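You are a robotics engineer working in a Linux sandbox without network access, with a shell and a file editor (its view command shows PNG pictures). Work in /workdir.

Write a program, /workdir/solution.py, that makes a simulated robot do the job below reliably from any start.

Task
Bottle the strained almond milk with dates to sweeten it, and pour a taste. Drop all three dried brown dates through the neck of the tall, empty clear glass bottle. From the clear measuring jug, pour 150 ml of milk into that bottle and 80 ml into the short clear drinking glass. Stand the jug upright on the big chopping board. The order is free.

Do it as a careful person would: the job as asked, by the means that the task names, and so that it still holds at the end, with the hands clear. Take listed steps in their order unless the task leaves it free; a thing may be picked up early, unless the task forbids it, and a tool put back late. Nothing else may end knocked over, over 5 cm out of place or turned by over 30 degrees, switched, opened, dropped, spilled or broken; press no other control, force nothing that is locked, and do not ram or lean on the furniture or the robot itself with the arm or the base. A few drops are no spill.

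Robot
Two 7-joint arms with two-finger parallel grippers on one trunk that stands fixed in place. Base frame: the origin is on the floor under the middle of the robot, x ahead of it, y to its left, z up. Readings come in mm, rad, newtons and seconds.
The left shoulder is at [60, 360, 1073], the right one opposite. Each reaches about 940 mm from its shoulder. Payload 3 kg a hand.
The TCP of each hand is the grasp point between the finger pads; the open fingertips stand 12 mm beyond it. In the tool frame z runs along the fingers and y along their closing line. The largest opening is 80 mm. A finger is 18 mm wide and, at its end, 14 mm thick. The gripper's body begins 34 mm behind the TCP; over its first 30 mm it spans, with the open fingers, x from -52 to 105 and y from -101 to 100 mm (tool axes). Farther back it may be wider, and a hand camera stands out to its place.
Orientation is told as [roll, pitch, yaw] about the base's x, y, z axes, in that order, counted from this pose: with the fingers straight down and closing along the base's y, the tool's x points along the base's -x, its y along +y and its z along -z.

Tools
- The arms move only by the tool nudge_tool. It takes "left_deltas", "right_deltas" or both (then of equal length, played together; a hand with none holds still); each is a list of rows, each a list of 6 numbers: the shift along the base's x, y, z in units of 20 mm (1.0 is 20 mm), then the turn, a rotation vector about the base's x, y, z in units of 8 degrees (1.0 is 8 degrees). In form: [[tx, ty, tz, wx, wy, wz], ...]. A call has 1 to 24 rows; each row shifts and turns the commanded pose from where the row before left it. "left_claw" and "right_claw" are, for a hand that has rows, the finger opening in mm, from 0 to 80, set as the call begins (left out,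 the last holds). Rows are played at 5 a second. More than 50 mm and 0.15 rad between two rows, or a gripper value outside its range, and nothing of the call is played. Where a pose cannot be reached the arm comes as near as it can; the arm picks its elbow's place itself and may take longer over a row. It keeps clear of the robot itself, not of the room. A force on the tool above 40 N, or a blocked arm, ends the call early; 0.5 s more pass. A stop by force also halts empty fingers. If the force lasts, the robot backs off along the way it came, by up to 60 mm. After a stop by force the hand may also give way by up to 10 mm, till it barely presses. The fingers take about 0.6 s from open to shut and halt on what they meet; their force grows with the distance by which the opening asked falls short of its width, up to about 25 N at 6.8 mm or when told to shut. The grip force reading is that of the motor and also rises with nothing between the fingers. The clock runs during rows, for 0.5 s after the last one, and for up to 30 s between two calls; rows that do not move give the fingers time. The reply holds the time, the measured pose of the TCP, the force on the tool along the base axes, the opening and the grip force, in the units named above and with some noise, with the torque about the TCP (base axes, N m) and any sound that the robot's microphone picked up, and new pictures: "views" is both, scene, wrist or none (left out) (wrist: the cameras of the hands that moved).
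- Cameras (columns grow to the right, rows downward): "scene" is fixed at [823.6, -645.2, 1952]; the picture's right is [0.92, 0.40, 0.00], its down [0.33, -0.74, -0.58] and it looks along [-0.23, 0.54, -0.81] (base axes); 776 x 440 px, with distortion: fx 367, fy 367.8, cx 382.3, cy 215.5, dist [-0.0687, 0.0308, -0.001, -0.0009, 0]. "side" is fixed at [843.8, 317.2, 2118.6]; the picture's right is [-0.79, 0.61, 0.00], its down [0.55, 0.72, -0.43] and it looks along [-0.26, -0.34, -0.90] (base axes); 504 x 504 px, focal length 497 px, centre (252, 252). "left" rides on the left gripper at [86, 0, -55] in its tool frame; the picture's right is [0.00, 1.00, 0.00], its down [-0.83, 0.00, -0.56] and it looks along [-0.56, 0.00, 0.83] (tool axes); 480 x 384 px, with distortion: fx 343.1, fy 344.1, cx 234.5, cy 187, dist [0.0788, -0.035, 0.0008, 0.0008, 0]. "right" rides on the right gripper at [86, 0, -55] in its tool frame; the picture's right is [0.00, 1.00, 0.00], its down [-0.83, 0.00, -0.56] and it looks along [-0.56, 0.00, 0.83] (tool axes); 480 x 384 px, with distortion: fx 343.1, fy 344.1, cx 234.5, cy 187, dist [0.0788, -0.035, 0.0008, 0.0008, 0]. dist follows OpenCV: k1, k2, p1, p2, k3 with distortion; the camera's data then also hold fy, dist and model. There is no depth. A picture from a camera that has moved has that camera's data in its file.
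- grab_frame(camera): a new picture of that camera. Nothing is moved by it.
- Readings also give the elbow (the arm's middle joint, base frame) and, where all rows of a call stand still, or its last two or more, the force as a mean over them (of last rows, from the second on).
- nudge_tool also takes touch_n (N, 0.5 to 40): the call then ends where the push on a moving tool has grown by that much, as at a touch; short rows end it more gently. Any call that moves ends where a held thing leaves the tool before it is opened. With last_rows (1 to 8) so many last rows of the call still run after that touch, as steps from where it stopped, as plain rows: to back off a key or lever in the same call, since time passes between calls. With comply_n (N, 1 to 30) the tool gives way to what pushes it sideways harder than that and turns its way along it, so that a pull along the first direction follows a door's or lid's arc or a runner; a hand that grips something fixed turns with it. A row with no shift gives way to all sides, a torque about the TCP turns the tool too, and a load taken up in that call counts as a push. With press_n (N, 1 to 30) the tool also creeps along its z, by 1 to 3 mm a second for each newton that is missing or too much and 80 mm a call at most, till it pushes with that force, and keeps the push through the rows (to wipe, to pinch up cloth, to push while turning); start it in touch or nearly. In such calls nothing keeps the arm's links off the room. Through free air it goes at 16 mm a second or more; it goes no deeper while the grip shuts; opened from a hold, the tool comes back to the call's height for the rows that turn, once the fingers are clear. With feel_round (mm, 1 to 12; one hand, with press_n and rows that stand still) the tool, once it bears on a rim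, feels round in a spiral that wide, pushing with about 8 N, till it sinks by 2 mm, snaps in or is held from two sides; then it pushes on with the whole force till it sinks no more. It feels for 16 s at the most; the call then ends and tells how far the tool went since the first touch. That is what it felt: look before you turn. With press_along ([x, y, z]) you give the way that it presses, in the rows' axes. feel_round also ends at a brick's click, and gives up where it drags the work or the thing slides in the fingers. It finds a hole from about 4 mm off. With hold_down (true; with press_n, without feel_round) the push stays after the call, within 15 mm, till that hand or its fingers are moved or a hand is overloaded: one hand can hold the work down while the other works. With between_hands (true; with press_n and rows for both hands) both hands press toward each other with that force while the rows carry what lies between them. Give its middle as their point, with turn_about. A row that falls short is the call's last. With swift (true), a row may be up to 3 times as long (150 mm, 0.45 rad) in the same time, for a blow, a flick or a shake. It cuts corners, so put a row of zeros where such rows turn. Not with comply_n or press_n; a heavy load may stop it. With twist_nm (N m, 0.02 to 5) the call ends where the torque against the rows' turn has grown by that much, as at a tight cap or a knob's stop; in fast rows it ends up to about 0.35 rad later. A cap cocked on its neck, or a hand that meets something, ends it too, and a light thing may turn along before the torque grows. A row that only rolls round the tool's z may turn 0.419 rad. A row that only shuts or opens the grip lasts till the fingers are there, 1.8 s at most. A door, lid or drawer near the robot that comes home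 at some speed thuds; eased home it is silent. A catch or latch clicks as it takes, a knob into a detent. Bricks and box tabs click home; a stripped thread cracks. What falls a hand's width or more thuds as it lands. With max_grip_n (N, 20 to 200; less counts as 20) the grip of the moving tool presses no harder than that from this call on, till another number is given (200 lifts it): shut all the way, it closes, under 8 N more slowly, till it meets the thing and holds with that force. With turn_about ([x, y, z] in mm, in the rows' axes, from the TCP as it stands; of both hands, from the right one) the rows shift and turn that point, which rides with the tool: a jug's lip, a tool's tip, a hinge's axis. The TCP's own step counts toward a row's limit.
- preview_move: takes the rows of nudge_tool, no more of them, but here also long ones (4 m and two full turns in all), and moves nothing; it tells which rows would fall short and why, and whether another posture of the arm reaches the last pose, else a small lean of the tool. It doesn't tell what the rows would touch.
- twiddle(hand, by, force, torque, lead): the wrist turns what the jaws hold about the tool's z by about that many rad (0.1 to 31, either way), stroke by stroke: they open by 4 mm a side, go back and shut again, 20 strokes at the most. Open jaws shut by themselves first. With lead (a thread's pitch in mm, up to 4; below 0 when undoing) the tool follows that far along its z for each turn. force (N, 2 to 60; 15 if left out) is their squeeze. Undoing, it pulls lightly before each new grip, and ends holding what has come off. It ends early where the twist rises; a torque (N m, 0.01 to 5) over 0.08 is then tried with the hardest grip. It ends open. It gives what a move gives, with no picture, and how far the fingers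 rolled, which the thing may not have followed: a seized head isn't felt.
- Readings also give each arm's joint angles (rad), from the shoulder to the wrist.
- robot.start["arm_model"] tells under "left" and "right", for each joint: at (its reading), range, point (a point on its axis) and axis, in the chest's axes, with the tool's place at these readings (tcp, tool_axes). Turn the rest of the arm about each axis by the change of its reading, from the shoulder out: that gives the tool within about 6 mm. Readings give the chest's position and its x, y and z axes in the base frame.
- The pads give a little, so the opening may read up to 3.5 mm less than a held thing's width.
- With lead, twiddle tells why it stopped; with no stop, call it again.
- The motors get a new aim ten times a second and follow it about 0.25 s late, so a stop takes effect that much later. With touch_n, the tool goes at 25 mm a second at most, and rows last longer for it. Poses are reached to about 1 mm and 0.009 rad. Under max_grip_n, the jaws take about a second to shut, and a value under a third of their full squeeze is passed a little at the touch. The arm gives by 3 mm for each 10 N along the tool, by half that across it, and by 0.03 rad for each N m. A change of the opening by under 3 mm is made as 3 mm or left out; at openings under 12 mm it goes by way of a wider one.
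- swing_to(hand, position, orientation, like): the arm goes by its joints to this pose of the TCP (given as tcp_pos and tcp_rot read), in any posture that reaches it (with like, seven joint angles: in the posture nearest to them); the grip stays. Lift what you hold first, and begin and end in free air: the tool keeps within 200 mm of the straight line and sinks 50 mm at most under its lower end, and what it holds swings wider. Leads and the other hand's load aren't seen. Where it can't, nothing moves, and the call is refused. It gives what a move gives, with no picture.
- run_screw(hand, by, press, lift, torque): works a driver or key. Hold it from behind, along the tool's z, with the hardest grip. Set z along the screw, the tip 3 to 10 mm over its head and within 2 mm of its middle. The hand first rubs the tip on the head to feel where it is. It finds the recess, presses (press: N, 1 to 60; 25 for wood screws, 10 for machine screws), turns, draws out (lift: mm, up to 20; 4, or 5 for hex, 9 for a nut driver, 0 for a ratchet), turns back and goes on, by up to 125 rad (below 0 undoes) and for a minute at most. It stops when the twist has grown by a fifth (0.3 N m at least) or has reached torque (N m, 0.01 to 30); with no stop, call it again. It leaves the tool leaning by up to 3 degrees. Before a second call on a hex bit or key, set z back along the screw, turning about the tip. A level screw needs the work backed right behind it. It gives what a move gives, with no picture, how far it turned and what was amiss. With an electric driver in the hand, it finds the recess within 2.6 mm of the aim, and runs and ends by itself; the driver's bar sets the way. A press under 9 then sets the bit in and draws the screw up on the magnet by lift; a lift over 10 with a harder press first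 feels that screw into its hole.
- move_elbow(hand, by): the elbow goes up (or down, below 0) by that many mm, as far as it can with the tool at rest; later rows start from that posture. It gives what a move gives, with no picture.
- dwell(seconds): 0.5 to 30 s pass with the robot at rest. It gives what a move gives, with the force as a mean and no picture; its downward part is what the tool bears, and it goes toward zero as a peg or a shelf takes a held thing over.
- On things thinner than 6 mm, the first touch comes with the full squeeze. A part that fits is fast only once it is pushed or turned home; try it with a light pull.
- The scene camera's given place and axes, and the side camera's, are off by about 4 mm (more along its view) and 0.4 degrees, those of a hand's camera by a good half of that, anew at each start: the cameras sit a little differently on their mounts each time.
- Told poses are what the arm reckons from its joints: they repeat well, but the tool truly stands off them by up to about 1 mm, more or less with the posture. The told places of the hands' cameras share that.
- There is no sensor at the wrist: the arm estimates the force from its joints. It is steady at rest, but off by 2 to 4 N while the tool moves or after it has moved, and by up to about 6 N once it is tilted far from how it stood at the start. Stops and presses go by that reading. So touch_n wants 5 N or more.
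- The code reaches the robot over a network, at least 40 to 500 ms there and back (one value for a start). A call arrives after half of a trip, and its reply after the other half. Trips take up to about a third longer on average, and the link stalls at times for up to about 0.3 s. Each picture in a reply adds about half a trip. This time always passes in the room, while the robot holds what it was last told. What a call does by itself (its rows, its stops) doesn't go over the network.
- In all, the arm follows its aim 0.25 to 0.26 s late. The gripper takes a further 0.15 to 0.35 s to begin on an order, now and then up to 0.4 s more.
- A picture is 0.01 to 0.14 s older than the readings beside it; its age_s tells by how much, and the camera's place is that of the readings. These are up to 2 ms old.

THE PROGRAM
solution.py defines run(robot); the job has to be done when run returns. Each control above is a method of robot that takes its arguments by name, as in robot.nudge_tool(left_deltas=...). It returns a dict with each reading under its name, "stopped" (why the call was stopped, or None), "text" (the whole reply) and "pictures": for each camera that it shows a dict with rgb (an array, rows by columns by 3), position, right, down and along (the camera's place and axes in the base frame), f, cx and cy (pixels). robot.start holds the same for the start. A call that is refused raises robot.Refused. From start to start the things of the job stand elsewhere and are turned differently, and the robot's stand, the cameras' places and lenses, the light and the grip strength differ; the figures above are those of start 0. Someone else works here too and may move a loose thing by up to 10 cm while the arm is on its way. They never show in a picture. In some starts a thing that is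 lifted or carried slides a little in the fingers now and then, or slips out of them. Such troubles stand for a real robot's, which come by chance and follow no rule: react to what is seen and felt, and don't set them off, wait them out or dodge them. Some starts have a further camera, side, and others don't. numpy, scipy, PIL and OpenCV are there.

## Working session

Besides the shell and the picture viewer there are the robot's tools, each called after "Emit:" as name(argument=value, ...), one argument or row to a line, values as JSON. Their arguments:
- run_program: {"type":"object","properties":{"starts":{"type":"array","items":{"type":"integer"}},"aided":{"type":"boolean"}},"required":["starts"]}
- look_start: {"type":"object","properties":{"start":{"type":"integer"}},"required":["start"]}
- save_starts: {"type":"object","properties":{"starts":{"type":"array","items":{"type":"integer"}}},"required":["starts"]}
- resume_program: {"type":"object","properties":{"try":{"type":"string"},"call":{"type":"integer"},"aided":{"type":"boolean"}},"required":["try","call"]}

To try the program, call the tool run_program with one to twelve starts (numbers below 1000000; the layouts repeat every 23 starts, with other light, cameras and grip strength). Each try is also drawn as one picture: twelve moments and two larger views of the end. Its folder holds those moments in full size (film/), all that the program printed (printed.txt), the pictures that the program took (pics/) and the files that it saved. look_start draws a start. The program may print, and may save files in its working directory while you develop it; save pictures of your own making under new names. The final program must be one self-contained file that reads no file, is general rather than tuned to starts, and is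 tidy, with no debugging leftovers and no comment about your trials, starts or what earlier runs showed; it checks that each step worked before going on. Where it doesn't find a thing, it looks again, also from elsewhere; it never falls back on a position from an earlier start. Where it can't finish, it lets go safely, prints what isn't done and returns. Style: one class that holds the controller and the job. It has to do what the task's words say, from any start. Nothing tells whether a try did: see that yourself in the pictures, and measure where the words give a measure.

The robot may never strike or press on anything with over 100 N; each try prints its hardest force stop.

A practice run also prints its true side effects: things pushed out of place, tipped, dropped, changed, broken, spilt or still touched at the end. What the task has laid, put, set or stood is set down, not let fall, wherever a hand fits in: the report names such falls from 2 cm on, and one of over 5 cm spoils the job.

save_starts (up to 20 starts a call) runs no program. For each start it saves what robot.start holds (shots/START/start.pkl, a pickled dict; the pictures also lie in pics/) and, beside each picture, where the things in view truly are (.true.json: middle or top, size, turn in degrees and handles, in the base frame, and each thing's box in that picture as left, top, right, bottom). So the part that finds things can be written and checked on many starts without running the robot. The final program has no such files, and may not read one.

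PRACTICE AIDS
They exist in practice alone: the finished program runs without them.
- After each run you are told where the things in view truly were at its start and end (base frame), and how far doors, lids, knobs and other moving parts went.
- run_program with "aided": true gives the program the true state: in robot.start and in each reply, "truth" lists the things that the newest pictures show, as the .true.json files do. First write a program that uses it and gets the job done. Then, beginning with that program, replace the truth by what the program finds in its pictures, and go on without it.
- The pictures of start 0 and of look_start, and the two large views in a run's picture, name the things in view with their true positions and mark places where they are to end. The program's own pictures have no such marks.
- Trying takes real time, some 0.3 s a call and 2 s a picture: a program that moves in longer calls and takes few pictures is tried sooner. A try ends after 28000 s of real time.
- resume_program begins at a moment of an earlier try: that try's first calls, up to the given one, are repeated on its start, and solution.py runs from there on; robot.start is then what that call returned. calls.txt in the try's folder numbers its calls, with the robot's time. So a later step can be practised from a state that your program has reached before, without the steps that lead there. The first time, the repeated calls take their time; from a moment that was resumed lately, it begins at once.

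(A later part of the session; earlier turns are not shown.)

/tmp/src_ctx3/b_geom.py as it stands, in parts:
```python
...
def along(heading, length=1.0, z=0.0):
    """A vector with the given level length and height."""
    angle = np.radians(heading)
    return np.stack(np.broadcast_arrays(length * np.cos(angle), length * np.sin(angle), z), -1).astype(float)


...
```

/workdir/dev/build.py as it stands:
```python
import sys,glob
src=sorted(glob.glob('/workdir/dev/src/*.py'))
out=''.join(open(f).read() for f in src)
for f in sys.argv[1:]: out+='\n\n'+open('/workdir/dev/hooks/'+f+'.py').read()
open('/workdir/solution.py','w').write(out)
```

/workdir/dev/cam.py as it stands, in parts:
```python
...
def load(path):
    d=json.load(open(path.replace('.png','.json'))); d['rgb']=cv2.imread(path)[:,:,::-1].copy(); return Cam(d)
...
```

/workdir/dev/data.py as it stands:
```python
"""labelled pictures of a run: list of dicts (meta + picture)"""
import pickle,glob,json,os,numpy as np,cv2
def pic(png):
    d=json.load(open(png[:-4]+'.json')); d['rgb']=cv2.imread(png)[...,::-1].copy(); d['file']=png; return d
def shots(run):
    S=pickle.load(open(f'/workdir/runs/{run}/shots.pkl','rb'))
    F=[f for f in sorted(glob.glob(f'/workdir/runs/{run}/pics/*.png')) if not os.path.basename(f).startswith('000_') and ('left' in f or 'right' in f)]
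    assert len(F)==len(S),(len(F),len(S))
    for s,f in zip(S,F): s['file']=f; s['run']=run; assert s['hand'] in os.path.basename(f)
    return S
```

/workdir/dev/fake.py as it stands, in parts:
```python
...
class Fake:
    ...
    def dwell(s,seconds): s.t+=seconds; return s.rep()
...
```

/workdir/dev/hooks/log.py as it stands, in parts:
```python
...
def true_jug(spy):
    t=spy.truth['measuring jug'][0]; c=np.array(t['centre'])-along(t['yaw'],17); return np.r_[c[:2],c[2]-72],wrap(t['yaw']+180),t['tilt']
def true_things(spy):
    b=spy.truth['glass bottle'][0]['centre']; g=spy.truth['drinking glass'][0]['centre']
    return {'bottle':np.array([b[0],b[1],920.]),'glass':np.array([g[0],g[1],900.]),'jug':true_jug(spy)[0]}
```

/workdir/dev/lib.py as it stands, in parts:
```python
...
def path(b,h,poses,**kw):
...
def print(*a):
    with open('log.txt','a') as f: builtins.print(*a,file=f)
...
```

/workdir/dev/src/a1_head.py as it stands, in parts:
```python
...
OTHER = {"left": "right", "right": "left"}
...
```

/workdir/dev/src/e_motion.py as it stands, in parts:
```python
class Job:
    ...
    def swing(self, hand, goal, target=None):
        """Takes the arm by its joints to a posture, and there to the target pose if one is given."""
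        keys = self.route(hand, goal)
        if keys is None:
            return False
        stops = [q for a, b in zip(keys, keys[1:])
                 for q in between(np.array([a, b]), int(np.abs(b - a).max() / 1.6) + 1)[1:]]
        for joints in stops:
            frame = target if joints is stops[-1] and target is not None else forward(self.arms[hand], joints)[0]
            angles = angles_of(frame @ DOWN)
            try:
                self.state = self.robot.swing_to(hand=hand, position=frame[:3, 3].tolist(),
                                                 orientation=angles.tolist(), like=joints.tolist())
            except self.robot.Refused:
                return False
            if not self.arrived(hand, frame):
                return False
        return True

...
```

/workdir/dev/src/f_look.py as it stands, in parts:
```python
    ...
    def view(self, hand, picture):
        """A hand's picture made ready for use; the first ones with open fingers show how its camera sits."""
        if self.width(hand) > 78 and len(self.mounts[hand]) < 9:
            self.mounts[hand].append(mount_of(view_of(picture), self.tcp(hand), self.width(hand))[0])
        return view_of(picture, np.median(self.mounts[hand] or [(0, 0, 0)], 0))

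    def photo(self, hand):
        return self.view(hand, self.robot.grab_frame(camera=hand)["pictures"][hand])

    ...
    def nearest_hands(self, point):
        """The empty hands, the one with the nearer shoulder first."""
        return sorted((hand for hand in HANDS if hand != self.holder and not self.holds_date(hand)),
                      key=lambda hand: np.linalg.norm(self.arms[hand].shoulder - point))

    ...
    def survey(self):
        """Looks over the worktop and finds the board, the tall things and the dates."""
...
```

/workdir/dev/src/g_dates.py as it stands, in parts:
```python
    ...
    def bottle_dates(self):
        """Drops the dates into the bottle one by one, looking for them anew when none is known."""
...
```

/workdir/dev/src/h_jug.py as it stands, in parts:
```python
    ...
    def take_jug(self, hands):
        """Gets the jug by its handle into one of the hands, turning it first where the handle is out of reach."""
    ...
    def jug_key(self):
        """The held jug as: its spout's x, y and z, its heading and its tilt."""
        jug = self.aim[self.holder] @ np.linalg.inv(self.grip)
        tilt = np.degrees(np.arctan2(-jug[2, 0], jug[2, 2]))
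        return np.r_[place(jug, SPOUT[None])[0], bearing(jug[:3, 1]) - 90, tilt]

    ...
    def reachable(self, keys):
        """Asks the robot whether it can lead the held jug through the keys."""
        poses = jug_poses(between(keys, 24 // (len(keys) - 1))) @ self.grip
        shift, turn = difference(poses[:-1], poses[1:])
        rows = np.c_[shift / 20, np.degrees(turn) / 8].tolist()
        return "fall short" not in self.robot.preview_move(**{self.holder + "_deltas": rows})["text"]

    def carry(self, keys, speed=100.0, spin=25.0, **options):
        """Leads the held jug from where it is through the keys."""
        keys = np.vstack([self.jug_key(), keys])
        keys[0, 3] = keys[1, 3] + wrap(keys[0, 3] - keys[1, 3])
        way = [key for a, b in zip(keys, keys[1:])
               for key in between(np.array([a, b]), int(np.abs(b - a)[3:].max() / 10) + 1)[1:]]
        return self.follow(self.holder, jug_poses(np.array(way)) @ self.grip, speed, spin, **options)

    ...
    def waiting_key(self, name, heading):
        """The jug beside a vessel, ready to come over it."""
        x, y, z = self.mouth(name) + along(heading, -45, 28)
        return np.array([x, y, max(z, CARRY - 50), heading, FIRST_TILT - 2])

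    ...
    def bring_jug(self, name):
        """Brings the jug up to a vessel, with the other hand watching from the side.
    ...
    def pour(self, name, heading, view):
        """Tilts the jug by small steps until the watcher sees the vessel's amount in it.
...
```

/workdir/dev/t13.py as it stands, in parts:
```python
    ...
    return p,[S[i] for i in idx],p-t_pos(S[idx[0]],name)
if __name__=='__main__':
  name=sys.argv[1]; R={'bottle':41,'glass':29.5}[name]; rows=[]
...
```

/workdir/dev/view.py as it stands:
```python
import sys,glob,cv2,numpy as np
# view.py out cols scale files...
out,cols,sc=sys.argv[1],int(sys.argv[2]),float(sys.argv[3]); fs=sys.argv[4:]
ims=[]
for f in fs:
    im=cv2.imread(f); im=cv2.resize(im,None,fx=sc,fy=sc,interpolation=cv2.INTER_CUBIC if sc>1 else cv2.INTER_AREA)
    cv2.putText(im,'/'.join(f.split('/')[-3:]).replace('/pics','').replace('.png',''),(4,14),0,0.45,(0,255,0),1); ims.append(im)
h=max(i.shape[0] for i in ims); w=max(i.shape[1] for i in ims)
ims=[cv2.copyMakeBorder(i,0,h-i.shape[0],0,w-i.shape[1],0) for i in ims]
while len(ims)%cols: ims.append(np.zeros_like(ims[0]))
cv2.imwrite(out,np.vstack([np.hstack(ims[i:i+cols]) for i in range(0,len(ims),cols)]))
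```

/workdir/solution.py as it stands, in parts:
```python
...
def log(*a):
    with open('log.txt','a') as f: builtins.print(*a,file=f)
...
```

```bash
cd /workdir/dev; echo 'FLOOR = {"bottle": BOARD, "glass": TABLE, "jug": TABLE, "funnel": TABLE}' >> env.py; (timeout 500 python3 t21.py 0 > /tmp/a.txt 2>&1 & timeout 500 python3 t21.py 1 > /tmp/b.txt 2>&1; wait); cat /tmp/a.txt /tmp/b.txt | sed 's/np.float64//g'
```

```text
015_start25 dates [(4.4), (1.5), (2.8)] 0.5s
  ! 015_start25/pics/182_right.png grasp_jug [0.   4.96 0.   0.   1.   0.  ]
015_start28 dates [(6.9), (4.9), (7.6)] 0.4s
  ! 015_start28/pics/135_right.png grasp_jug [0.   1.67 0.   0.   1.   0.  ]
015_start30 dates [(3.4), (4.2), (3.3)] 0.4s
015_start35 dates [(3.3), (3.4), (2.7), (130.8)] 0.5s
015_start38 dates [(2.3), (2.0), (3.3)] 0.5s
015_start42 dates [(2.8), (1.4), (0.6)] 0.6s
  ! 015_start42/pics/180_right.png grasp_jug [0.   0.84 0.13 0.   1.   0.  ]
017_start23 dates [(6.8), (3.5), (3.8), (137.3)] 0.5s
017_start31 dates [(1.1), (3.1), (1.2), (142.9)] 0.4s
017_start34 dates [(5.0), (4.1), (4.5)] 0.5s
017_start39 dates [(0.5), (0.1), (5.2), (132.9)] 0.4s
017_start44 dates [(6.4), (4.1), (5.6), (133.4)] 0.5s
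017_start51 dates [(3.0), (4.5), (1.8)] 0.4s
bottle over                  6 mean [1.   2.58 0.57 0.   0.   6.05] min here 0.53 max e 4.7
bring bottle bring_jug       4 mean [1.   2.24 0.57 0.   0.   7.17] min here 0.52 max e 3.8
bring bottle look_at         13 mean [1.   2.1  0.62 0.   0.   2.12] min here 0.55 max e 4.6
bring glass bring_jug        10 mean [1.   1.69 0.64 0.   0.2  1.82] min here 0.34 max e 3.4
bring glass look_at          12 mean [1.   1.7  0.71 0.   0.   2.17] min here 0.62 max e 3.0
drop drop_date               64 mean [1.   1.93 0.67 0.   0.03 1.98] min here 0.42 max e 4.5
drop look_from               33 mean [1.   1.73 0.71 0.   0.   1.9 ] min here 0.64 max e 3.6
glass over                   8 mean [1.   1.93 0.65 0.   0.   2.83] min here 0.59 max e 3.4
grasp_jug                    18 mean [0.83 1.84 0.62 0.   0.22 1.33] min here 0.00 max e 5.0
let_go                       9 mean [1.   1.86 0.67 0.   0.11 1.52] min here 0.41 max e 3.4
015_start27 dates [(2.4), (6.5), (5.7)] 0.5s
  ! 015_start27/pics/138_right.png grasp_jug [0.   1.37 0.   0.   1.   0.  ]
015_start29 dates [(3.3), (1.6), (2.1)] 0.4s
  ! 015_start29/pics/110_right.png glass over [0.   1.31 0.26 0.   1.   0.  ]
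015_start32 dates [(2.2), (3.2), (1.8)] 0.4s
015_start37 dates [(5.8), (5.1), (5.8)] 0.5s
015_start40 dates [(7.1), (5.8), (6.9), (132.2)] 0.4s
  ! 015_start40/pics/163_right.png grasp_jug [0. 2. 0. 0. 1. 0.]
015_start43 dates [(5.0), (5.1), (2.5)] 0.5s
017_start26 dates [(2.6), (2.7), (4.2)] 0.4s
  ! 017_start26/pics/100_right.png bring glass bring_jug [0.   0.31 0.23 0.   1.   0.  ]
017_start33 dates [(5.5), (3.7), (3.2)] 0.4s
017_start36 dates [(3.2), (3.4), (1.2)] 0.4s
  ! 017_start36/pics/098_right.png bring glass bring_jug [ 1.    3.61  0.48  0.    0.   13.  ]
017_start41 dates [(1.1), (2.6), (1.6)] 0.5s
  ! 017_start41/pics/098_right.png bottle over [ 1.    3.42  0.49  0.    0.   10.28]
017_start47 dates [(5.2), (6.1), (7.3), (131.8)] 0.5s
  ! 017_start47/pics/022_left.png drop look_from [0.   3.71 0.72 0.   0.   4.06]
017_start53 dates [(3.5), (2.3), (8.6)] 0.4s
  ! 017_start53/pics/067_left.png drop look_from [0.   2.07 0.74 0.   0.   2.38]
bottle over                  6 mean [1.   2.05 0.56 0.   0.   3.71] min here 0.49 max e 3.4
bring bottle bring_jug       3 mean [1.   1.82 0.57 0.   0.   2.92] min here 0.51 max e 2.7
bring bottle look_at         12 mean [1.   1.89 0.62 0.   0.   2.26] min here 0.56 max e 4.2
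bring glass bring_jug        12 mean [0.92 1.92 0.63 0.   0.17 2.88] min here 0.23 max e 3.6
bring glass look_at          12 mean [1.   1.57 0.7  0.   0.   2.04] min here 0.61 max e 3.2
drop drop_date               72 mean [1.   1.68 0.69 0.   0.   1.64] min here 0.59 max e 3.8
drop look_from               36 mean [0.94 1.51 0.73 0.   0.   1.52] min here 0.64 max e 4.0
glass over                   9 mean [0.89 1.75 0.64 0.   0.11 1.66] min here 0.26 max e 3.3
grasp_jug                    17 mean [0.88 2.01 0.65 0.   0.12 1.81] min here 0.00 max e 3.6
let_go                       9 mean [1.   1.85 0.68 0.   0.11 1.66] min here 0.45 max e 3.1
```

```bash
cd /workdir/dev; python3 view.py v.png 3 1 ../runs/015_start29/pics/110_right.png ../runs/017_start26/pics/100_right.png ../runs/017_start26/pics/102_right.png 2>&1 | tail -1; ls ../runs/017_start26/pics | grep png | sed -n 30,40p
```

```text
102_right.png
106_right.png
110_right.png
113_right.png
117_right.png
120_right.png
124_right.png
128_right.png
133_right.png
135_right.png
138_right.png
```

View /workdir/dev/v.png

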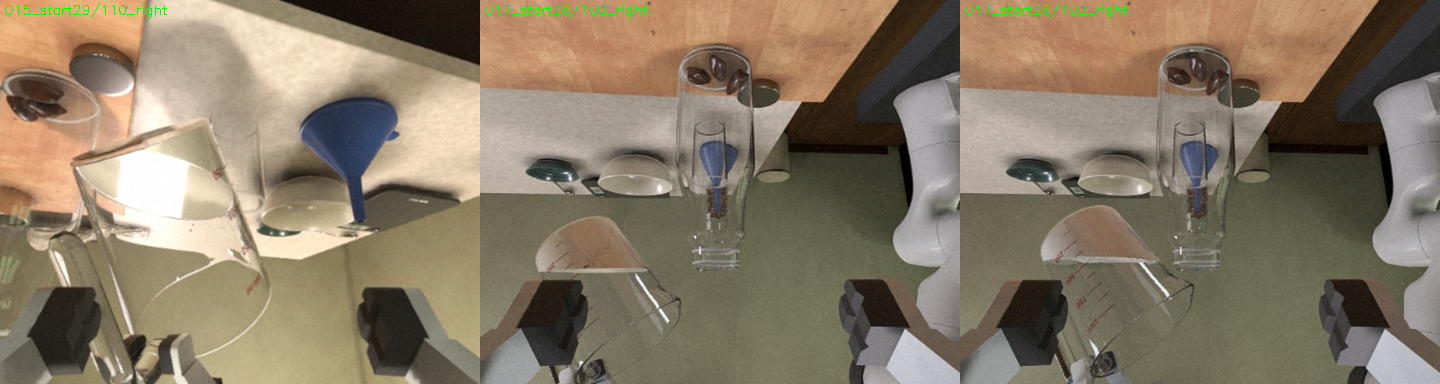

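```bash
cd /workdir/dev
cat > hooks/cal.py <<'E'
def dump(j,name,h):
    k=j.waiting_key(name,h); k[:3]+=along(h,-55,0)
    j.carry(k); k[4]=75; j.carry(k,spin=10); k[4]=100; r=j.carry(k,spin=10); j.state=j.robot.dwell(seconds=6); log('dumped',r,j.jug_key()); j.photo(OTHER[j.holder])
def job_main(j):
    j.survey()
    if 'bottle' in MODE: j.bottle_dates()
    j.take_jug(j.nearest_hands(j.things['jug']))
    for name in MODE or ['bottle']:
        w=j.bring_jug(name)
        if MODE:
            j.pour(name,*w); log('true',true_things(j.robot),true_jug(j.robot),'believed',j.things,j.aim[j.holder]@np.linalg.inv(j.grip)@np.array([0,0,0,1.]),j.jug_key())
            j.carry(j.waiting_key(name,w[0]))
    dump(j,name,w[0])
E
echo "MODE=['bottle','glass']" > hooks/m2.py; echo "MODE=['glass']" > hooks/m3.py; echo "MODE=[]" > hooks/m1.py; python3 build.py log trace cal m2
```

```text
(no output)
```

Emit:
run_program(
  starts=[54,55,56,57,59],
  aided=true,
)

```text
start 54: the program crashed; ended at 260 s after 219 calls; force stops 0; side effects: measuring jug tipped; measuring jug is still touched; picture: runs/019_start54/film.png
truly, at the start (base frame, mm): dried date middle [648.0, -264.0, 928.0], turned 93.0 degrees; glass bottle middle [525.0, -43.0, 1038.0], turned 93.0 degrees; dried date middle [739.0, -259.0, 927.0], turned 94.0 degrees; dried date middle [700.0, -134.0, 928.0], turned 93.0 degrees; measuring jug middle [840.0, 189.0, 972.0], turned -158.0 degrees; drinking glass middle [510.0, 159.0, 955.0], turned 176.0 degrees; big chopping board middle [651.0, -182.0, 910.0], turned 93.0 degrees
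truly, at the end (base frame, mm): dried date middle [509.0, -62.0, 938.0], turned -65.0 degrees; glass bottle middle [525.0, -43.0, 1038.0], turned 93.0 degrees; dried date middle [535.0, -58.0, 937.0], turned -137.0 degrees; dried date middle [525.0, -31.0, 938.0], turned -136.0 degrees; measuring jug middle [470.0, 233.0, 1104.0], turned 119.0 degrees; drinking glass middle [510.0, 159.0, 955.0], turned 176.0 degrees; big chopping board middle [651.0, -182.0, 910.0], turned 93.0 degrees; bottle lid middle [460.0, 0.0, 926.0], turned 93.0 degrees; funnel middle [505.0, 368.0, 962.0], turned 90.0 degrees; cream bowl middle [680.0, 405.0, 932.0], turned 90.0 degrees
truly, parts that move: hanging ring turns from -80 (shut) to 80 (open) degrees: -0 at the start, -0 to -0 on the way, -0 at the end
Traceback (most recent call last):
  File "solution.py", line 1494, in run
    try: job_main(j)
         ~~~~~~~~^^^
  File "solution.py", line 1508, in job_main
    j.pour(name,*w); log('true',true_things(j.robot),true_jug(j.robot),'believed',j.things,j.aim[j.holder]@np.linalg.inv(j.grip)@np.array([0,0,0,1.]),j.jug_key())
    ~~~~~~^^^^^^^^^
  File "solution.py", line 1437, in g
    t=_time.time(); r=f(s,*a,**k)
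                      ~^^^^^^^^^^
  File "solution.py", line 1290, in pour
    view = self.photo(watcher)
  File "solution.py", line 711, in photo
    return self.view(hand, self.robot.grab_frame(camera=hand)["pictures"][hand])
                           ~~~~~~~~~~~~~~~~~~~~~^^^^^^^^^^^^^
  File "solution.py", line 1416, in call
    if s.n>520 or _time.time()-s.t0>4500: raise SystemError('call budget')
                                          ^^^^^^^^^^^^^^^^^^^^^^^^^^^^^^^^
SystemError: call budget

start 55: the program ran to its end; ended at 309 s after 257 calls; force stops 0; side effects: measuring jug tipped; spilled 56 ml or g; measuring jug is still touched; something was spilt; picture: runs/019_start55/film.png
truly, at the start (base frame, mm): dried date middle [701.0, -148.0, 928.0], turned 90.0 degrees; glass bottle middle [589.0, 78.0, 1038.0], turned 90.0 degrees; dried date middle [792.0, -148.0, 927.0], turned 91.0 degrees; dried date middle [759.0, -21.0, 928.0], turned 90.0 degrees; measuring jug middle [860.0, 249.0, 972.0], turned 176.0 degrees; drinking glass middle [543.0, 274.0, 955.0], turned -148.0 degrees; big chopping board middle [708.0, -67.0, 910.0], turned 90.0 degrees; bottle lid middle [526.0, 124.0, 926.0], turned 90.0 degrees
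truly, at the end (base frame, mm): dried date middle [596.0, 103.0, 938.0], turned 4.0 degrees; glass bottle middle [589.0, 78.0, 1038.0], turned 90.0 degrees; dried date middle [608.0, 68.0, 938.0], turned -67.0 degrees; dried date middle [580.0, 75.0, 939.0], turned 141.0 degrees; measuring jug middle [437.0, 383.0, 1230.0], turned -46.0 degrees; drinking glass middle [543.0, 274.0, 955.0], turned -148.0 degrees; big chopping board middle [708.0, -67.0, 910.0], turned 90.0 degrees; bottle lid middle [526.0, 124.0, 926.0], turned 90.0 degrees; funnel middle [555.0, 418.0, 962.0], turned 90.0 degrees; almond jar lid middle [530.0, 690.0, 1034.0], turned 90.0 degrees; cream bowl middle [730.0, 455.0, 932.0], turned 90.0 degrees
truly, parts that move: hanging ring turns from -80 (shut) to 80 (open) degrees: -0 at the start, -0 to -0 on the way, -0 at the end

start 56: the program ran to its end; ended at 321 s after 261 calls; force stops 0; side effects: measuring jug tipped; spilled 32 ml or g; measuring jug is still touched; something was spilt; picture: runs/019_start56/film.png
truly, at the start (base frame, mm): dried date middle [663.0, -240.0, 928.0], turned 97.0 degrees; glass bottle middle [526.0, -28.0, 1038.0], turned 97.0 degrees; dried date middle [754.0, -229.0, 927.0], turned 98.0 degrees; dried date middle [706.0, -107.0, 928.0], turned 97.0 degrees; measuring jug middle [744.0, 213.0, 972.0], turned 154.0 degrees; drinking glass middle [473.0, 155.0, 955.0], turned -179.0 degrees; big chopping board middle [661.0, -158.0, 910.0], turned 97.0 degrees
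truly, at the end (base frame, mm): dried date middle [537.0, -24.0, 935.0], turned 135.0 degrees; glass bottle middle [526.0, -28.0, 1038.0], turned 97.0 degrees; dried date middle [514.0, -50.0, 937.0], turned -177.0 degrees; dried date middle [512.0, -14.0, 938.0], turned 94.0 degrees; measuring jug middle [398.0, 288.0, 1231.0], turned -59.0 degrees; drinking glass middle [473.0, 155.0, 955.0], turned -179.0 degrees; big chopping board middle [661.0, -158.0, 910.0], turned 97.0 degrees; bottle lid middle [458.0, 10.0, 926.0], turned 97.0 degrees; funnel middle [505.0, 368.0, 962.0], turned 90.0 degrees
truly, parts that move: hanging ring turns from -80 (shut) to 80 (open) degrees: -0 at the start, -0.1 to 0.4 on the way, 0.3 at the end

start 57: the program crashed; ended at 309 s after 304 calls; force stops 0; side effects: measuring jug tipped; measuring jug is still touched; picture: runs/019_start57/film.png
truly, at the start (base frame, mm): dried date middle [701.0, -198.0, 928.0], turned 90.0 degrees; glass bottle middle [589.0, 28.0, 1038.0], turned 90.0 degrees; dried date middle [792.0, -198.0, 927.0], turned 91.0 degrees; dried date middle [759.0, -71.0, 928.0], turned 90.0 degrees; measuring jug middle [770.0, 216.0, 972.0], turned 149.0 degrees; drinking glass middle [525.0, 223.0, 955.0], turned 100.0 degrees; big chopping board middle [708.0, -117.0, 910.0], turned 90.0 degrees
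truly, at the end (base frame, mm): dried date middle [603.0, 10.0, 938.0], turned 16.0 degrees; glass bottle middle [589.0, 28.0, 1038.0], turned 90.0 degrees; dried date middle [580.0, 48.0, 938.0], turned 51.0 degrees; dried date middle [609.0, 36.0, 938.0], turned -110.0 degrees; measuring jug middle [394.0, 360.0, 1198.0], turned 135.0 degrees; drinking glass middle [525.0, 223.0, 955.0], turned 100.0 degrees; big chopping board middle [708.0, -117.0, 910.0], turned 90.0 degrees; bottle lid middle [526.0, 74.0, 926.0], turned 90.0 degrees; funnel middle [555.0, 368.0, 962.0], turned 90.0 degrees; almond jar lid middle [530.0, 640.0, 1034.0], turned 90.0 degrees; almond jar middle [530.0, 640.0, 969.0], turned 90.0 degrees
truly, parts that move: hanging ring turns from -80 (shut) to 80 (open) degrees: -0 at the start, -0.8 to 1.6 on the way, 1.6 at the end
Traceback (most recent call last):
  File "solution.py", line 1494, in run
    try: job_main(j)
         ~~~~~~~~^^^
  File "solution.py", line 1510, in job_main
    dump(j,name,w[0])
    ~~~~^^^^^^^^^^^^^
  File "solution.py", line 1500, in dump
    j.carry(k); k[4]=75; j.carry(k,spin=10); k[4]=100; r=j.carry(k,spin=10); j.state=j.robot.dwell(seconds=6); log('dumped',r,j.jug_key()); j.photo(OTHER[j.holder])
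                                                         ~~~~~~~^^^^^^^^^^^
  File "solution.py", line 1166, in carry
    return self.follow(self.holder, jug_poses(np.array(way)) @ self.grip, speed, spin, **options)
           ~~~~~~~~~~~^^^^^^^^^^^^^^^^^^^^^^^^^^^^^^^^^^^^^^^^^^^^^^^^^^^^^^^^^^^^^^^^^^^^^^^^^^^
  File "solution.py", line 667, in follow
    self.state = self.robot.nudge_tool(**{hand + "_deltas": part.tolist()}, **options)
                 ~~~~~~~~~~~~~~~~~~~~~^^^^^^^^^^^^^^^^^^^^^^^^^^^^^^^^^^^^^^^^^^^^^^^^
  File "solution.py", line 1416, in call
    if s.n>520 or _time.time()-s.t0>4500: raise SystemError('call budget')
                                          ^^^^^^^^^^^^^^^^^^^^^^^^^^^^^^^^
SystemError: call budget

start 59: the program crashed; ended at 265 s after 237 calls; force stops 0; side effects: measuring jug tipped; spilled 105 ml or g; measuring jug is still touched; something was spilt; picture: runs/019_start59/film.png
truly, at the start (base frame, mm): dried date middle [650.0, -249.0, 928.0], turned 90.0 degrees; glass bottle middle [539.0, -22.0, 1038.0], turned 90.0 degrees; dried date middle [742.0, -248.0, 927.0], turned 91.0 degrees; dried date middle [709.0, -121.0, 928.0], turned 90.0 degrees; measuring jug middle [739.0, 173.0, 972.0], turned -177.0 degrees; drinking glass middle [464.0, 139.0, 955.0], turned 32.0 degrees; big chopping board middle [658.0, -167.0, 910.0], turned 90.0 degrees
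truly, at the end (base frame, mm): dried date middle [554.0, -23.0, 938.0], turned -39.0 degrees; glass bottle middle [539.0, -22.0, 1038.0], turned 90.0 degrees; dried date middle [522.0, -18.0, 938.0], turned 34.0 degrees; dried date middle [547.0, -38.0, 938.0], turned -28.0 degrees; measuring jug middle [611.0, 52.0, 1223.0], turned 45.0 degrees; drinking glass middle [464.0, 139.0, 955.0], turned 32.0 degrees; big chopping board middle [658.0, -167.0, 910.0], turned 90.0 degrees; cinnamon stick middle [828.0, -311.0, 925.0], turned 27.0 degrees; cinnamon stick middle [842.0, -328.0, 925.0], turned 20.0 degrees; copper measuring scoop middle [873.0, -247.0, 931.0], turned 52.0 degrees; steel measuring cup middle [833.0, -164.0, 943.0], turned -121.0 degrees; blender cup middle [731.0, -566.0, 984.0], turned 90.0 degrees; bottle lid middle [476.0, 23.0, 926.0], turned 90.0 degrees
truly, parts that move: hanging ring turns from -80 (shut) to 80 (open) degrees: -0 at the start, -0 to 2.7 on the way, 2.7 at the end
Traceback (most recent call last):
  File "solution.py", line 1494, in run
    try: job_main(j)
         ~~~~~~~~^^^
  File "solution.py", line 1508, in job_main
    j.pour(name,*w); log('true',true_things(j.robot),true_jug(j.robot),'believed',j.things,j.aim[j.holder]@np.linalg.inv(j.grip)@np.array([0,0,0,1.]),j.jug_key())
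    ~~~~~~^^^^^^^^^
  File "solution.py", line 1437, in g
    t=_time.time(); r=f(s,*a,**k)
                      ~^^^^^^^^^^
  File "solution.py", line 1310, in pour
    view = self.photo(watcher)
  File "solution.py", line 711, in photo
    return self.view(hand, self.robot.grab_frame(camera=hand)["pictures"][hand])
                           ~~~~~~~~~~~~~~~~~~~~~^^^^^^^^^^^^^
  File "solution.py", line 1416, in call
    if s.n>520 or _time.time()-s.t0>4500: raise SystemError('call budget')
                                          ^^^^^^^^^^^^^^^^^^^^^^^^^^^^^^^^
SystemError: call budget
```

```bash
cd /workdir/runs; cat 019_start55/log.txt | sed 's/array//g' | cut -c1-230; uptime; free -m | head -2
```

```text
[8] survey [706.  -67.5] 90 {'bottle': ([587.62,  77.88, 920.  ]), 'jug': ([876.44, 248.19, 900.  ]), 'glass': ([543.44, 274.19, 900.  ]), 'funnel': ([556., 400., 900.])} -4.25 [[787.5, -146.2, 928.0, 101.3, 0.5], [700.1, -151.7, 
   fingers right 15 16.5 6.5
[15 t=26.0] pick_date [] -> right 35.0s
   [17] confirm bottle True [587.94  79.75 920.  ] shift [0.31 1.88]  
   [21] confirm bottle True [588.25  78.81 920.  ] shift [ 0.31 -0.94]  
   darkened 716
[24 t=41.1] drop_date ['right'] -> True 44.4s
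   fingers right 15 17.3 8.7
[32 t=57.2] pick_date [] -> right 32.2s
   [34] confirm bottle True [587.94  78.19 920.  ] shift [-0.31 -0.62]  
   [38] confirm bottle True [587.94  80.38 920.  ] shift [0.   2.19]  
   darkened 908
[41 t=69.7] drop_date ['right'] -> True 38.0s
   fingers right 15 17.8 10.0
[49 t=85.8] pick_date [] -> right 29.9s
   [51] confirm bottle True [588.25  77.56 920.  ] shift [ 0.31 -2.81]  
   [55] confirm bottle True [587.63  80.36 920.  ] shift [-0.62  2.8 ]  
   darkened 628
[58 t=99.7] drop_date ['right'] -> True 35.1s
   [60] confirm jug True [876.5  247.56 900.  ] shift [ 0.06 -0.62] -3.8 
   fingers left 0 21.9 34.3
[63 t=108.3] grasp_jug ['left'] -> True 12.7s
[65 t=112.2] lift_jug [] -> True 11.7s
[65 t=112.2] take_jug [] -> True 27.5s
   [69] confirm bottle True [588.88  76.61 920.  ] shift [ 1.25 -3.75]  
[76 t=136.2] bring_jug ['bottle'] -> -135 66.9s
   [76] confirm bottle True [589.49  80.74 920.  ] shift [0.6  4.12]  
   [78] confirm bottle True [588.61  82.57 920.  ] shift [-0.88  1.83]  
   [81 t=140.6] bottle tilt 43.4 depth 0.0 model 4.1 excess 24 poured 11 calm 0 held [-2.  -0.2  0.4] 0.45
   [84 t=143.1] bottle tilt 44.3 depth 0.0 model 5.2 excess 23 poured 17 calm 0 held [-2.2  0.   0.2] 0.43
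   [87 t=145.5] bottle tilt 45.3 depth 0.0 model 5.2 excess 24 poured 16 calm 0 held [-2.   0.8  0.9] 0.45
   [90 t=147.9] bottle tilt 46.2 depth 0.0 model 5.2 excess 24 poured 16 calm 0 held [-1.2  0.8  0.8] 0.43
   [93 t=150.4] bottle tilt 47.2 depth 0.0 model 5.2 excess 23 poured 17 calm 0 held [-2.  -1.5  0. ] 0.43
   [96 t=152.8] bottle tilt 48.1 depth 0.0 model 5.2 excess 24 poured 16 calm 0 held [-2.  -1.  -0.1] 0.44
   [99 t=155.2] bottle tilt 48.9 depth 0.0 model 5.1 excess 24 poured 16 calm 0 held [-0.2 -0.8  0.4] 0.44
   [102 t=157.6] bottle tilt 49.8 depth 0.0 model 5.2 excess 24 poured 17 calm 0 held [-0.8  0.5  0.5] 0.43
   [105 t=160.0] bottle tilt 50.6 depth 0.0 model 5.2 excess 24 poured 16 calm 0 held [-0.2  0.   0.5] 0.4
   [108 t=162.4] bottle tilt 51.4 depth 0.0 model 5.2 excess 24 poured 16 calm 0 held [-0.5 -0.8  0.1] 0.4
   [111 t=164.8] bottle tilt 52.2 depth 0.0 model 5.1 excess 24 poured 16 calm 0 held [-1.2  0.2  0.2] 0.41
   [114 t=167.2] bottle tilt 53.1 depth 0.0 model 5.1 excess 24 poured 16 calm 0 held [-1.   0.   0.4] 0.41
   [117 t=169.6] bottle tilt 53.9 depth 0.0 model 5.2 excess 24 poured 17 calm 0 held [-1.8 -1.2 -0.1] 0.42
   [120 t=172.0] bottle tilt 54.7 depth 0.0 model 5.2 excess 24 poured 17 calm 0 held [-0.5 -0.5  0.5] 0.38
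   [123 t=174.3] bottle tilt 55.5 depth 0.0 model 5.1 excess 24 poured 16 calm 0 held [-0.2  1.8  1.4] 0.37
   [126 t=176.7] bottle tilt 56.4 depth 0.0 model 5.2 excess 24 poured 17 calm 0 held [-0.8  2.   1.8] 0.37
   [129 t=179.1] bottle tilt 57.3 depth 0.0 model 5.2 excess 24 poured 17 calm 0 held [-1.2  0.5  0.9] 0.39
   [132 t=181.5] bottle tilt 58.2 depth 0.0 model 5.2 excess 24 poured 16 calm 0 held [-1.8 -0.8 -0.2] 0.39
   [135 t=183.8] bottle tilt 59.1 depth 0.0 model 5.1 excess 24 poured 16 calm 0 held [-1.8 -0.8  0. ] 0.36
   [138 t=186.2] bottle tilt 60.0 depth 6.0 model 5.2 excess 24 poured 17 calm 0 held [-2.2  0.   0.4] 0.36
   [141 t=188.6] bottle tilt 60.5 depth 0.0 model 8.5 excess 22 poured 33 calm 0 held [-2.  -0.5 -0.1] 0.36
   [144 t=191.1] bottle tilt 61.7 depth 0.0 model 5.1 excess 24 poured 16 calm 0 held [-2.8 -1.5 -0.6] 0.33
   [147 t=193.6] bottle tilt 62.6 depth 0.0 model 5.3 excess 23 poured 17 calm 0 held [-2.2  0.2  0.2] 0.35
   [150 t=196.1] bottle tilt 63.7 depth 16.0 model 5.2 excess 23 poured 16 calm 0 held [-2.2 -0.2  0.1] 0.36
   [153 t=198.5] bottle tilt 64.4 depth 0.0 model 7.6 excess 23 poured 29 calm 0 held [-1.8  0.5  0.8] 0.35
   [156 t=201.1] bottle tilt 65.7 depth 0.0 model 5.2 excess 23 poured 17 calm 0 held [-1.2 -0.5  0.5] 0.38
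   [159 t=203.6] bottle tilt 66.8 depth 23.5 model 5.3 excess 23 poured 17 calm 0 held [-2.5 -1.  -0.1] 0.37
   [162 t=206.0] bottle tilt 67.6 depth 25.6 model 7.8 excess 23 poured 30 calm 0 held [-2.  -2.2 -0.5] 0.37
   [165 t=208.4] bottle tilt 68.3 depth 25.1 model 28.2 excess 22 poured 134 calm 0 held [-1.5  0.5 -0.1] 0.35
   [168 t=210.5] bottle tilt 68.4 depth 0.0 model 29.5 excess 16 poured 140 calm 0 held [-1.8 -0.2 -0.1] 0.35
   [171 t=213.3] bottle tilt 69.9 depth 23.2 model 7.0 excess 22 poured 26 calm 0 held [ 0.  -1.8  0.8] 0.27
   [174 t=215.7] bottle tilt 70.8 depth 24.4 model 25.6 excess 22 poured 121 calm 0 held [-1.  -0.8  0.9] 0.28
   [177 t=218.3] bottle tilt 71.8 depth 37.3 model 27.0 excess 22 poured 128 calm 0 held [ 0.  -0.2 -0.4] 0.29
   [180 t=221.3] bottle tilt 63.8 depth 36.0 model 37.4 excess -96 poured 181 calm 1 held [ 0.  -0.2 -0.4] 0.29
   [183 t=223.6] bottle tilt 64.8 depth 35.3 model 36.0 excess -80 poured 174 calm 2 held [ 0.  -0.2 -0.4] 0.29
   [186 t=225.8] bottle tilt 64.8 depth 35.5 model 35.8 excess -80 poured 173 calm 3 held [ 0.  -0.2 -0.4] 0.29
   [188 t=227.1] bottle tilt 64.8 depth 35.3 model 35.4 excess -80 poured 171 calm 4 held [ 0.  -0.2 -0.4] 0.29
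[189 t=229.1] pour ['bottle'] -> None 2504.9s
true {'bottle': ([589.,  78., 920.]), 'glass': ([543., 274., 900.]), 'jug': ([ 657.98,  150.98, 1127.  ])} (([ 657.98,  150.98, 1127.  ]), -135.0, 55) believed {'bottle': ([588.61,  82.57, 920.  ]), 'jug': ([876.5 , 247.56, 900.  
   [193] confirm glass True [544.4  274.12 900.  ] shift [ 0.96 -0.07]  
[197 t=242.0] bring_jug ['glass'] -> -45 83.3s
   [197] confirm glass True [544.52 274.79 900.  ] shift [0.13 0.67]  
   [199] confirm glass True [544.35 274.36 900.  ] shift [-0.18 -0.43]  
   [202 t=247.8] glass tilt 66.1 depth 0.0 model 3.8 excess 22 poured 10 calm 0 held [ 1.   0.5 -1.2] 0.37
   [205 t=250.2] glass tilt 67.1 depth 0.0 model 7.4 excess 23 poured 19 calm 0 held [ 0.5  0.5 -0.1] 0.38
   [208 t=252.7] glass tilt 68.3 depth 0.0 model 7.4 excess 23 poured 19 calm 0 held [2.2 2.5 0.5] 0.37
   [211 t=255.3] glass tilt 69.5 depth 0.0 model 7.6 excess 23 poured 20 calm 0 held [ 1.2  1.2 -0.4] 0.41
   [214 t=257.9] glass tilt 70.9 depth 0.0 model 7.5 excess 23 poured 19 calm 0 held [ 1.2  0.  -0.2] 0.41
   [217 t=260.5] glass tilt 72.3 depth 0.0 model 7.6 excess 23 poured 20 calm 0 held [1.8 1.8 0.4] 0.43
   [220 t=263.3] glass tilt 73.9 depth 6.1 model 7.7 excess 22 poured 20 calm 0 held [1.  1.8 0.1] 0.43
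   [223 t=266.0] glass tilt 75.4 depth 11.2 model 11.2 excess 22 poured 29 calm 0 held [ 1.2  2.2 -0.6] 0.41
   [226 t=268.7] glass tilt 77.0 depth 15.4 model 16.2 excess 21 poured 42 calm 0 held [ 1.2  2.2 -1.1] 0.42
   [229 t=271.5] glass tilt 78.7 depth 21.5 model 20.2 excess 19 poured 53 calm 0 held [ 1.   2.8 -0.9] 0.43
   [232 t=274.3] glass tilt 80.3 depth 25.6 model 24.7 excess 16 poured 64 calm 0 held [ 1.5  1.5 -1.1] 0.42
   [235 t=276.7] glass tilt 80.8 depth 28.7 model 27.6 excess 11 poured 72 calm 0 held [ 0.8  1.2 -0.9] 0.41
   [238 t=278.8] glass tilt 81.0 depth 30.1 model 29.2 excess 9 poured 76 calm 0 held [ 1.  2. -1.] 0.44
   [241 t=281.8] glass tilt 73.0 depth 29.3 model 29.9 excess -46 poured 78 calm 1 held [ 1.  2. -1.] 0.44
   [244 t=284.4] glass tilt 69.7 depth 29.0 model 29.2 excess -86 poured 76 calm 2 held [ 1.  2. -1.] 0.44
   [247 t=286.6] glass tilt 70.1 depth 29.3 model 29.2 excess -80 poured 76 calm 3 held [ 1.  2. -1.] 0.44
   [250 t=288.8] glass tilt 70.1 depth 29.1 model 29.2 excess -80 poured 76 calm 4 held [ 1.  2. -1.] 0.44
[251 t=290.8] pour ['glass'] -> None 943.2s
true {'bottle': ([589.,  78., 920.]), 'glass': ([543., 274., 900.]), 'jug': ([477.02, 341.98, 997.  ])} (([477.02, 341.98, 997.  ]), -45.0, 60) believed {'bottle': ([588.61,  82.57, 920.  ]), 'jug': ([876.5 , 247.56, 900.  ]), 'gl
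dumped True [ 473.64  345.08 1135.    -45.    100.  ]
END {'bottle': np.float64(170.6341490933452), 'glass': np.float64(75.8633016415806)} 3 False 257 308.8
 23:15:54 up 13:08,  0 users,  load average: 0.07, 0.03, 0.00
               total        used        free      shared  buff/cache   available
Mem:            3984         302        3747          13         118        3682
```

```bash
cd /workdir/runs; ls -l --time-style=full-iso 019_start55/pics/*.png | awk '{print substr($7,1,8), $9}' | sed 's/019_start55.pics.//' | sed -n '20,75p' | tr '\n' ' '; for s in 54 56 57 59; do echo; echo == $s; grep -E "pour|tilt|true|END" 019_start$s/log.txt | awk '/ tilt /{printf "%s/%s ", $5,$7; next}{print substr($0,1,90)}'; done; cd ../dev; python3 view.py v.png 3 1 ../runs/019_start55/pics/{078,141,156,162,168,188}_right.png
```

```text
00:00:00 057_right.png 00:00:00 063_left.png 00:00:00 069_left.png 00:00:00 072_left.png 00:00:00 075_left.png 00:00:00 086_right.png 00:00:00 095_right.png 00:00:00 097_right.png 00:00:00 101_right.png 00:00:00 104_right.png 00:00:00 107_right.png 00:00:00 111_right.png 00:00:00 114_right.png 00:00:00 117_right.png 00:00:00 120_right.png 00:00:00 124_right.png 00:00:00 127_right.png 00:00:00 130_right.png 00:00:00 134_right.png 00:00:00 137_right.png 00:00:00 140_right.png 00:00:00 143_right.png 00:00:00 147_right.png 00:00:00 150_right.png 00:00:00 153_right.png 00:00:00 156_right.png 00:00:00 160_right.png 00:00:00 163_right.png 00:00:00 166_right.png 00:00:00 169_right.png 00:00:00 173_right.png 00:00:00 176_right.png 00:00:00 179_right.png 00:00:00 182_right.png 00:00:00 185_right.png 00:00:00 189_right.png 00:00:00 192_right.png 00:00:00 195_right.png 00:00:00 198_right.png 00:00:00 202_right.png 00:00:00 205_right.png 00:00:00 208_right.png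 00:00:00 211_right.png 00:00:00 214_right.png 00:00:00 217_right.png 00:00:00 222_right.png 00:00:00 227_right.png 00:00:00 229_right.png 00:00:00 232_right.png 00:00:00 235_right.png 00:00:00 238_right.png 00:00:00 242_right.png 00:00:00 245_right.png 00:00:00 248_right.png 00:00:00 251_right.png 00:00:00 254_right.png 
== 54
43.4/0.0 44.3/5.5 44.8/5.7 45.5/5.7 46.2/6.0 46.9/5.7 47.5/4.2 48.3/7.4 48.8/0.0 49.8/0.0 50.5/0.0 51.3/0.0 52.1/0.0 52.9/0.0 53.7/0.0 54.5/0.0 55.4/0.0 56.2/0.0 57.0/0.0 57.9/0.0 58.8/4.8 59.4/4.5 60.2/0.0 61.2/0.0 62.1/0.0 63.2/0.0 64.2/0.0 65.4/0.0 66.6/0.0 67.8/0.0 69.1/0.0 70.0/0.0 70.9/0.0 71.9/0.0 73.0/0.0 74.3/0.0 75.6/0.0 77.3/0.0 78.9/0.0 80.9/0.0 83.0/0.0 85.0/0.0 87.0/0.0 [210 t=241.6] pour ['bottle'] -> None 3148.3s
true {'bottle': array([525., -43., 920.]), 'glass': array([510., 159., 900.]), 'jug': arra
END {'bottle': np.float64(134.72008275631646)} 3 False 219 260.2

== 56
43.4/0.0 44.3/0.0 45.3/0.0 46.3/0.0 47.3/0.0 48.2/0.0 49.0/0.0 49.9/0.0 50.7/0.0 51.6/0.0 52.4/0.0 53.2/0.0 54.1/0.0 54.9/0.0 55.8/0.0 56.7/0.0 57.6/0.0 58.5/0.0 59.4/5.8 60.0/5.8 60.8/4.3 61.7/8.3 62.3/11.7 63.0/16.9 63.7/18.6 64.5/20.3 65.2/22.8 66.0/21.3 66.8/24.0 67.7/24.1 68.3/24.9 69.1/32.0 61.7/37.8 62.9/34.5 62.9/34.7 62.9/34.8 [186 t=233.3] pour ['bottle'] -> None 2514.2s
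true {'bottle': array([526., -28., 920.]), 'glass': array([473., 155., 900.]), 'jug': arra
64.1/0.0 65.1/0.0 66.2/0.0 67.4/0.0 68.6/0.0 69.9/5.0 71.0/7.5 72.2/10.6 73.5/15.8 74.8/21.1 75.9/25.9 75.9/26.7 75.9/29.6 75.8/28.7 76.3/29.4 76.4/0.0 68.4/30.5 68.7/30.6 68.7/30.5 68.7/30.6 [255 t=303.0] pour ['glass'] -> None 979.2s
true {'bottle': array([526., -28., 920.]), 'glass': array([473., 155., 900.]), 'jug': arra
END {'bottle': np.float64(166.84278285100558), 'glass': np.float64(79.35615397693822)} 3 F

== 57
43.4/0.0 44.2/0.0 45.2/0.0 46.1/0.0 46.9/0.0 47.8/0.0 48.6/0.0 49.5/4.0 50.0/0.0 50.9/0.0 51.6/4.0 52.2/0.0 53.1/0.0 53.8/4.2 54.4/0.0 55.3/0.0 56.1/3.9 56.7/0.0 57.6/4.1 58.2/4.9 58.9/4.8 59.6/5.8 60.2/9.6 60.7/13.7 61.3/11.1 62.0/15.2 62.6/18.4 63.2/21.1 63.9/24.6 64.5/21.7 65.2/28.9 65.0/21.2 65.0/26.0 66.3/29.9 65.7/32.3 60.2/34.4 60.8/34.0 60.8/33.9 60.8/34.0 [198 t=214.2] pour ['bottle'] -> None 2500.7s
true {'bottle': array([589.,  28., 920.]), 'glass': array([525., 223., 900.]), 'jug': arra
61.9/0.0 62.7/0.0 63.6/0.0 64.5/0.0 65.5/0.0 66.5/0.0 67.6/4.6 68.5/5.6 69.5/9.6 70.3/13.9 71.3/17.1 72.2/21.9 72.7/23.2 72.8/25.8 73.2/27.1 73.3/29.0 73.2/29.9 65.2/28.8 66.6/28.8 68.0/29.0 69.6/28.6 71.2/29.3 73.1/0.0 73.4/0.0 75.6/0.0 77.8/0.0 80.1/0.0 82.8/0.0 85.5/0.0 88.3/0.0 [299 t=300.8] pour ['glass'] -> None 1549.7s
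true {'bottle': array([589.,  28., 920.]), 'glass': array([525., 223., 900.]), 'jug': arra
END {'bottle': np.float64(163.52950731884172), 'glass': np.float64(7.080193572434817)} 3 F

== 59
43.4/0.0 44.3/0.0 45.3/0.0 46.2/0.0 47.1/0.0 47.9/0.0 48.8/0.0 49.6/0.0 50.4/0.0 51.2/0.0 52.0/0.0 52.8/0.0 53.6/0.0 54.4/0.0 55.2/0.0 56.1/0.0 56.9/0.0 57.8/0.0 58.7/0.0 59.6/0.0 60.5/5.4 61.0/4.6 61.9/7.2 62.5/8.2 63.2/9.0 63.9/16.9 64.6/16.0 65.3/19.7 66.0/22.9 66.8/20.6 67.5/22.3 68.4/24.7 69.2/21.4 69.6/21.8 70.8/18.1 71.8/20.3 72.9/23.4 74.1/23.1 75.5/24.3 77.0/22.2 77.2/23.5 79.6/33.4 71.6/29.9 73.5/29.0 75.7/29.3 78.5/32.7 78.6/32.5 70.6/32.4 END {'bottle': np.float64(155.62190990280075)} 3 False 237 265.4[ WARN:0@0.024] global loadsave.cpp:275 findDecoder imread_('../runs/019_start55/pics/078_right.png'): can't open/read file: check file path/integrity
Traceback (most recent call last):
  File "/workdir/dev/view.py", line 6, in <module>
    im=cv2.imread(f); im=cv2.resize(im,None,fx=sc,fy=sc,interpolation=cv2.INTER_CUBIC if sc>1 else cv2.INTER_AREA)
                         ~~~~~~~~~~^^^^^^^^^^^^^^^^^^^^^^^^^^^^^^^^^^^^^^^^^^^^^^^^^^^^^^^^^^^^^^^^^^^^^^^^^^^^^^^
cv2.error: OpenCV(4.12.0) /io/opencv/modules/imgproc/src/resize.cpp:4208: error: (-215:Assertion failed) !ssize.empty() in function 'resize'
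```

View /workdir/dev/v.png

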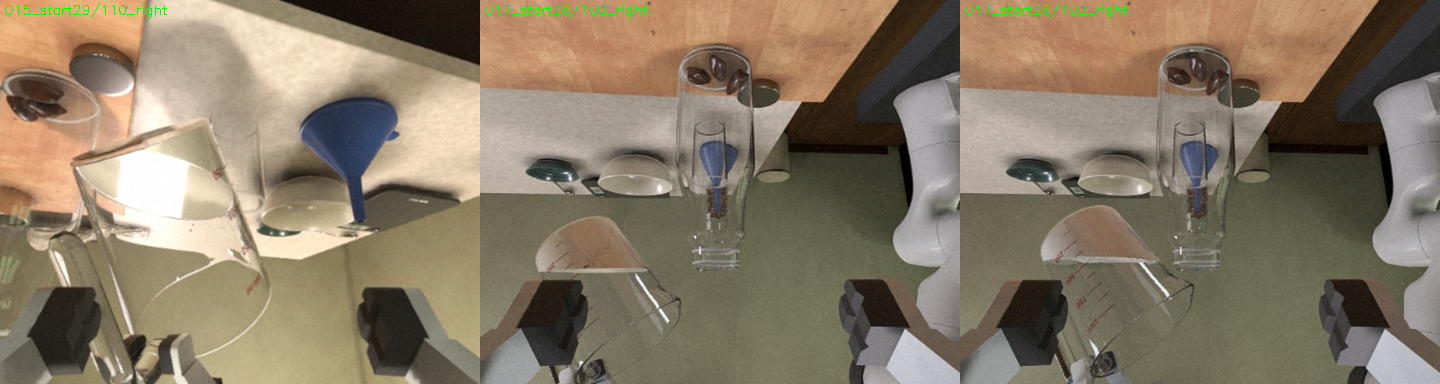

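```bash
cd /workdir/runs; awk '{print $4}' 019_start55/calls.txt | sort | uniq -c; sed -n 95,106p 019_start55/calls.txt; cat 019_start55/pics/101_right.json | tr -d '\n ' | cut -c1-600; cd ../dev; cat > pours.py <<'E'
from env import *
def pours(r):
    """series of a traced run: list of dict(name, foot, empty=(file), rows)"""
    P=pickle.load(open(f'/workdir/runs/{r}/pour.pkl','rb'))
    C=[l.split() for l in open(f'/workdir/runs/{r}/calls.txt') if l[0].isdigit()]; C=[c for c in C if c[3] in('swing_to','grab_frame','nudge_tool','dwell','preview_move')]
    out=[]
    for name in ('bottle','glass'):
        R=[p for p in P if p['name']==name]
        if not R: continue
        def file(n,w):
            while not os.path.exists(f:=f"/workdir/runs/{r}/pics/{int(C[n-1][0]):03d}_{w}.png"): n-=1
            return f
        for p in R: p['file']=file(p['n'],p['watcher'])
        F=sorted(glob.glob(f"/workdir/runs/{r}/pics/*_{R[0]['watcher']}.png"))
        out.append(dict(run=r,name=name,foot=R[0]['foot'],mount=R[0]['mount'],empty=F[F.index(R[0]['file'])-1],rows=R))
    return out
if __name__=='__main__':
    S=pours(sys.argv[1])[int(sys.argv[2])]; R=[S['rows'][int(i)] for i in sys.argv[3:]]
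    print([(p['file'][-13:],round(p['tilt'],1),round(p['depth'],1)) for p in R])
    os.system('python3 view.py v.png 3 1 '+' '.join([S['empty']]+[p['file'] for p in R]))
E
python3 pours.py 019_start54 0 3 22 27 33 42
```

```text
     55 dwell
     81 grab_frame
     92 nudge_tool
      2 preview_move
     27 swing_to
95 152.8 s dwell
96 152.9 s grab_frame
97 154.1 s nudge_tool
98 155.2 s dwell
99 155.3 s grab_frame
100 156.5 s nudge_tool
101 157.6 s dwell
102 157.8 s grab_frame
103 158.9 s nudge_tool
104 160.0 s dwell
105 160.2 s grab_frame
106 161.3 s nudge_tool
{"position":[708.7,-257.0,1171.2],"right":[-0.9394,-0.3426,-0.003],"down":[-0.0965,0.2561,0.9618],"along":[-0.3288,0.9039,-0.2737],"f":343.1,"cx":234.5,"cy":187.0,"fy":344.1,"dist":[0.0788,-0.035,0.0008,0.0008,0],"model":"radial","age_s":0.047}
[('086_right.png', np.float64(45.5), np.float64(5.7)), ('148_right.png', np.float64(60.2), 0.0), ('161_right.png', np.float64(65.4), 0.0), ('181_right.png', np.float64(71.9), 0.0), ('206_right.png', np.float64(87.0), 0.0)]
```

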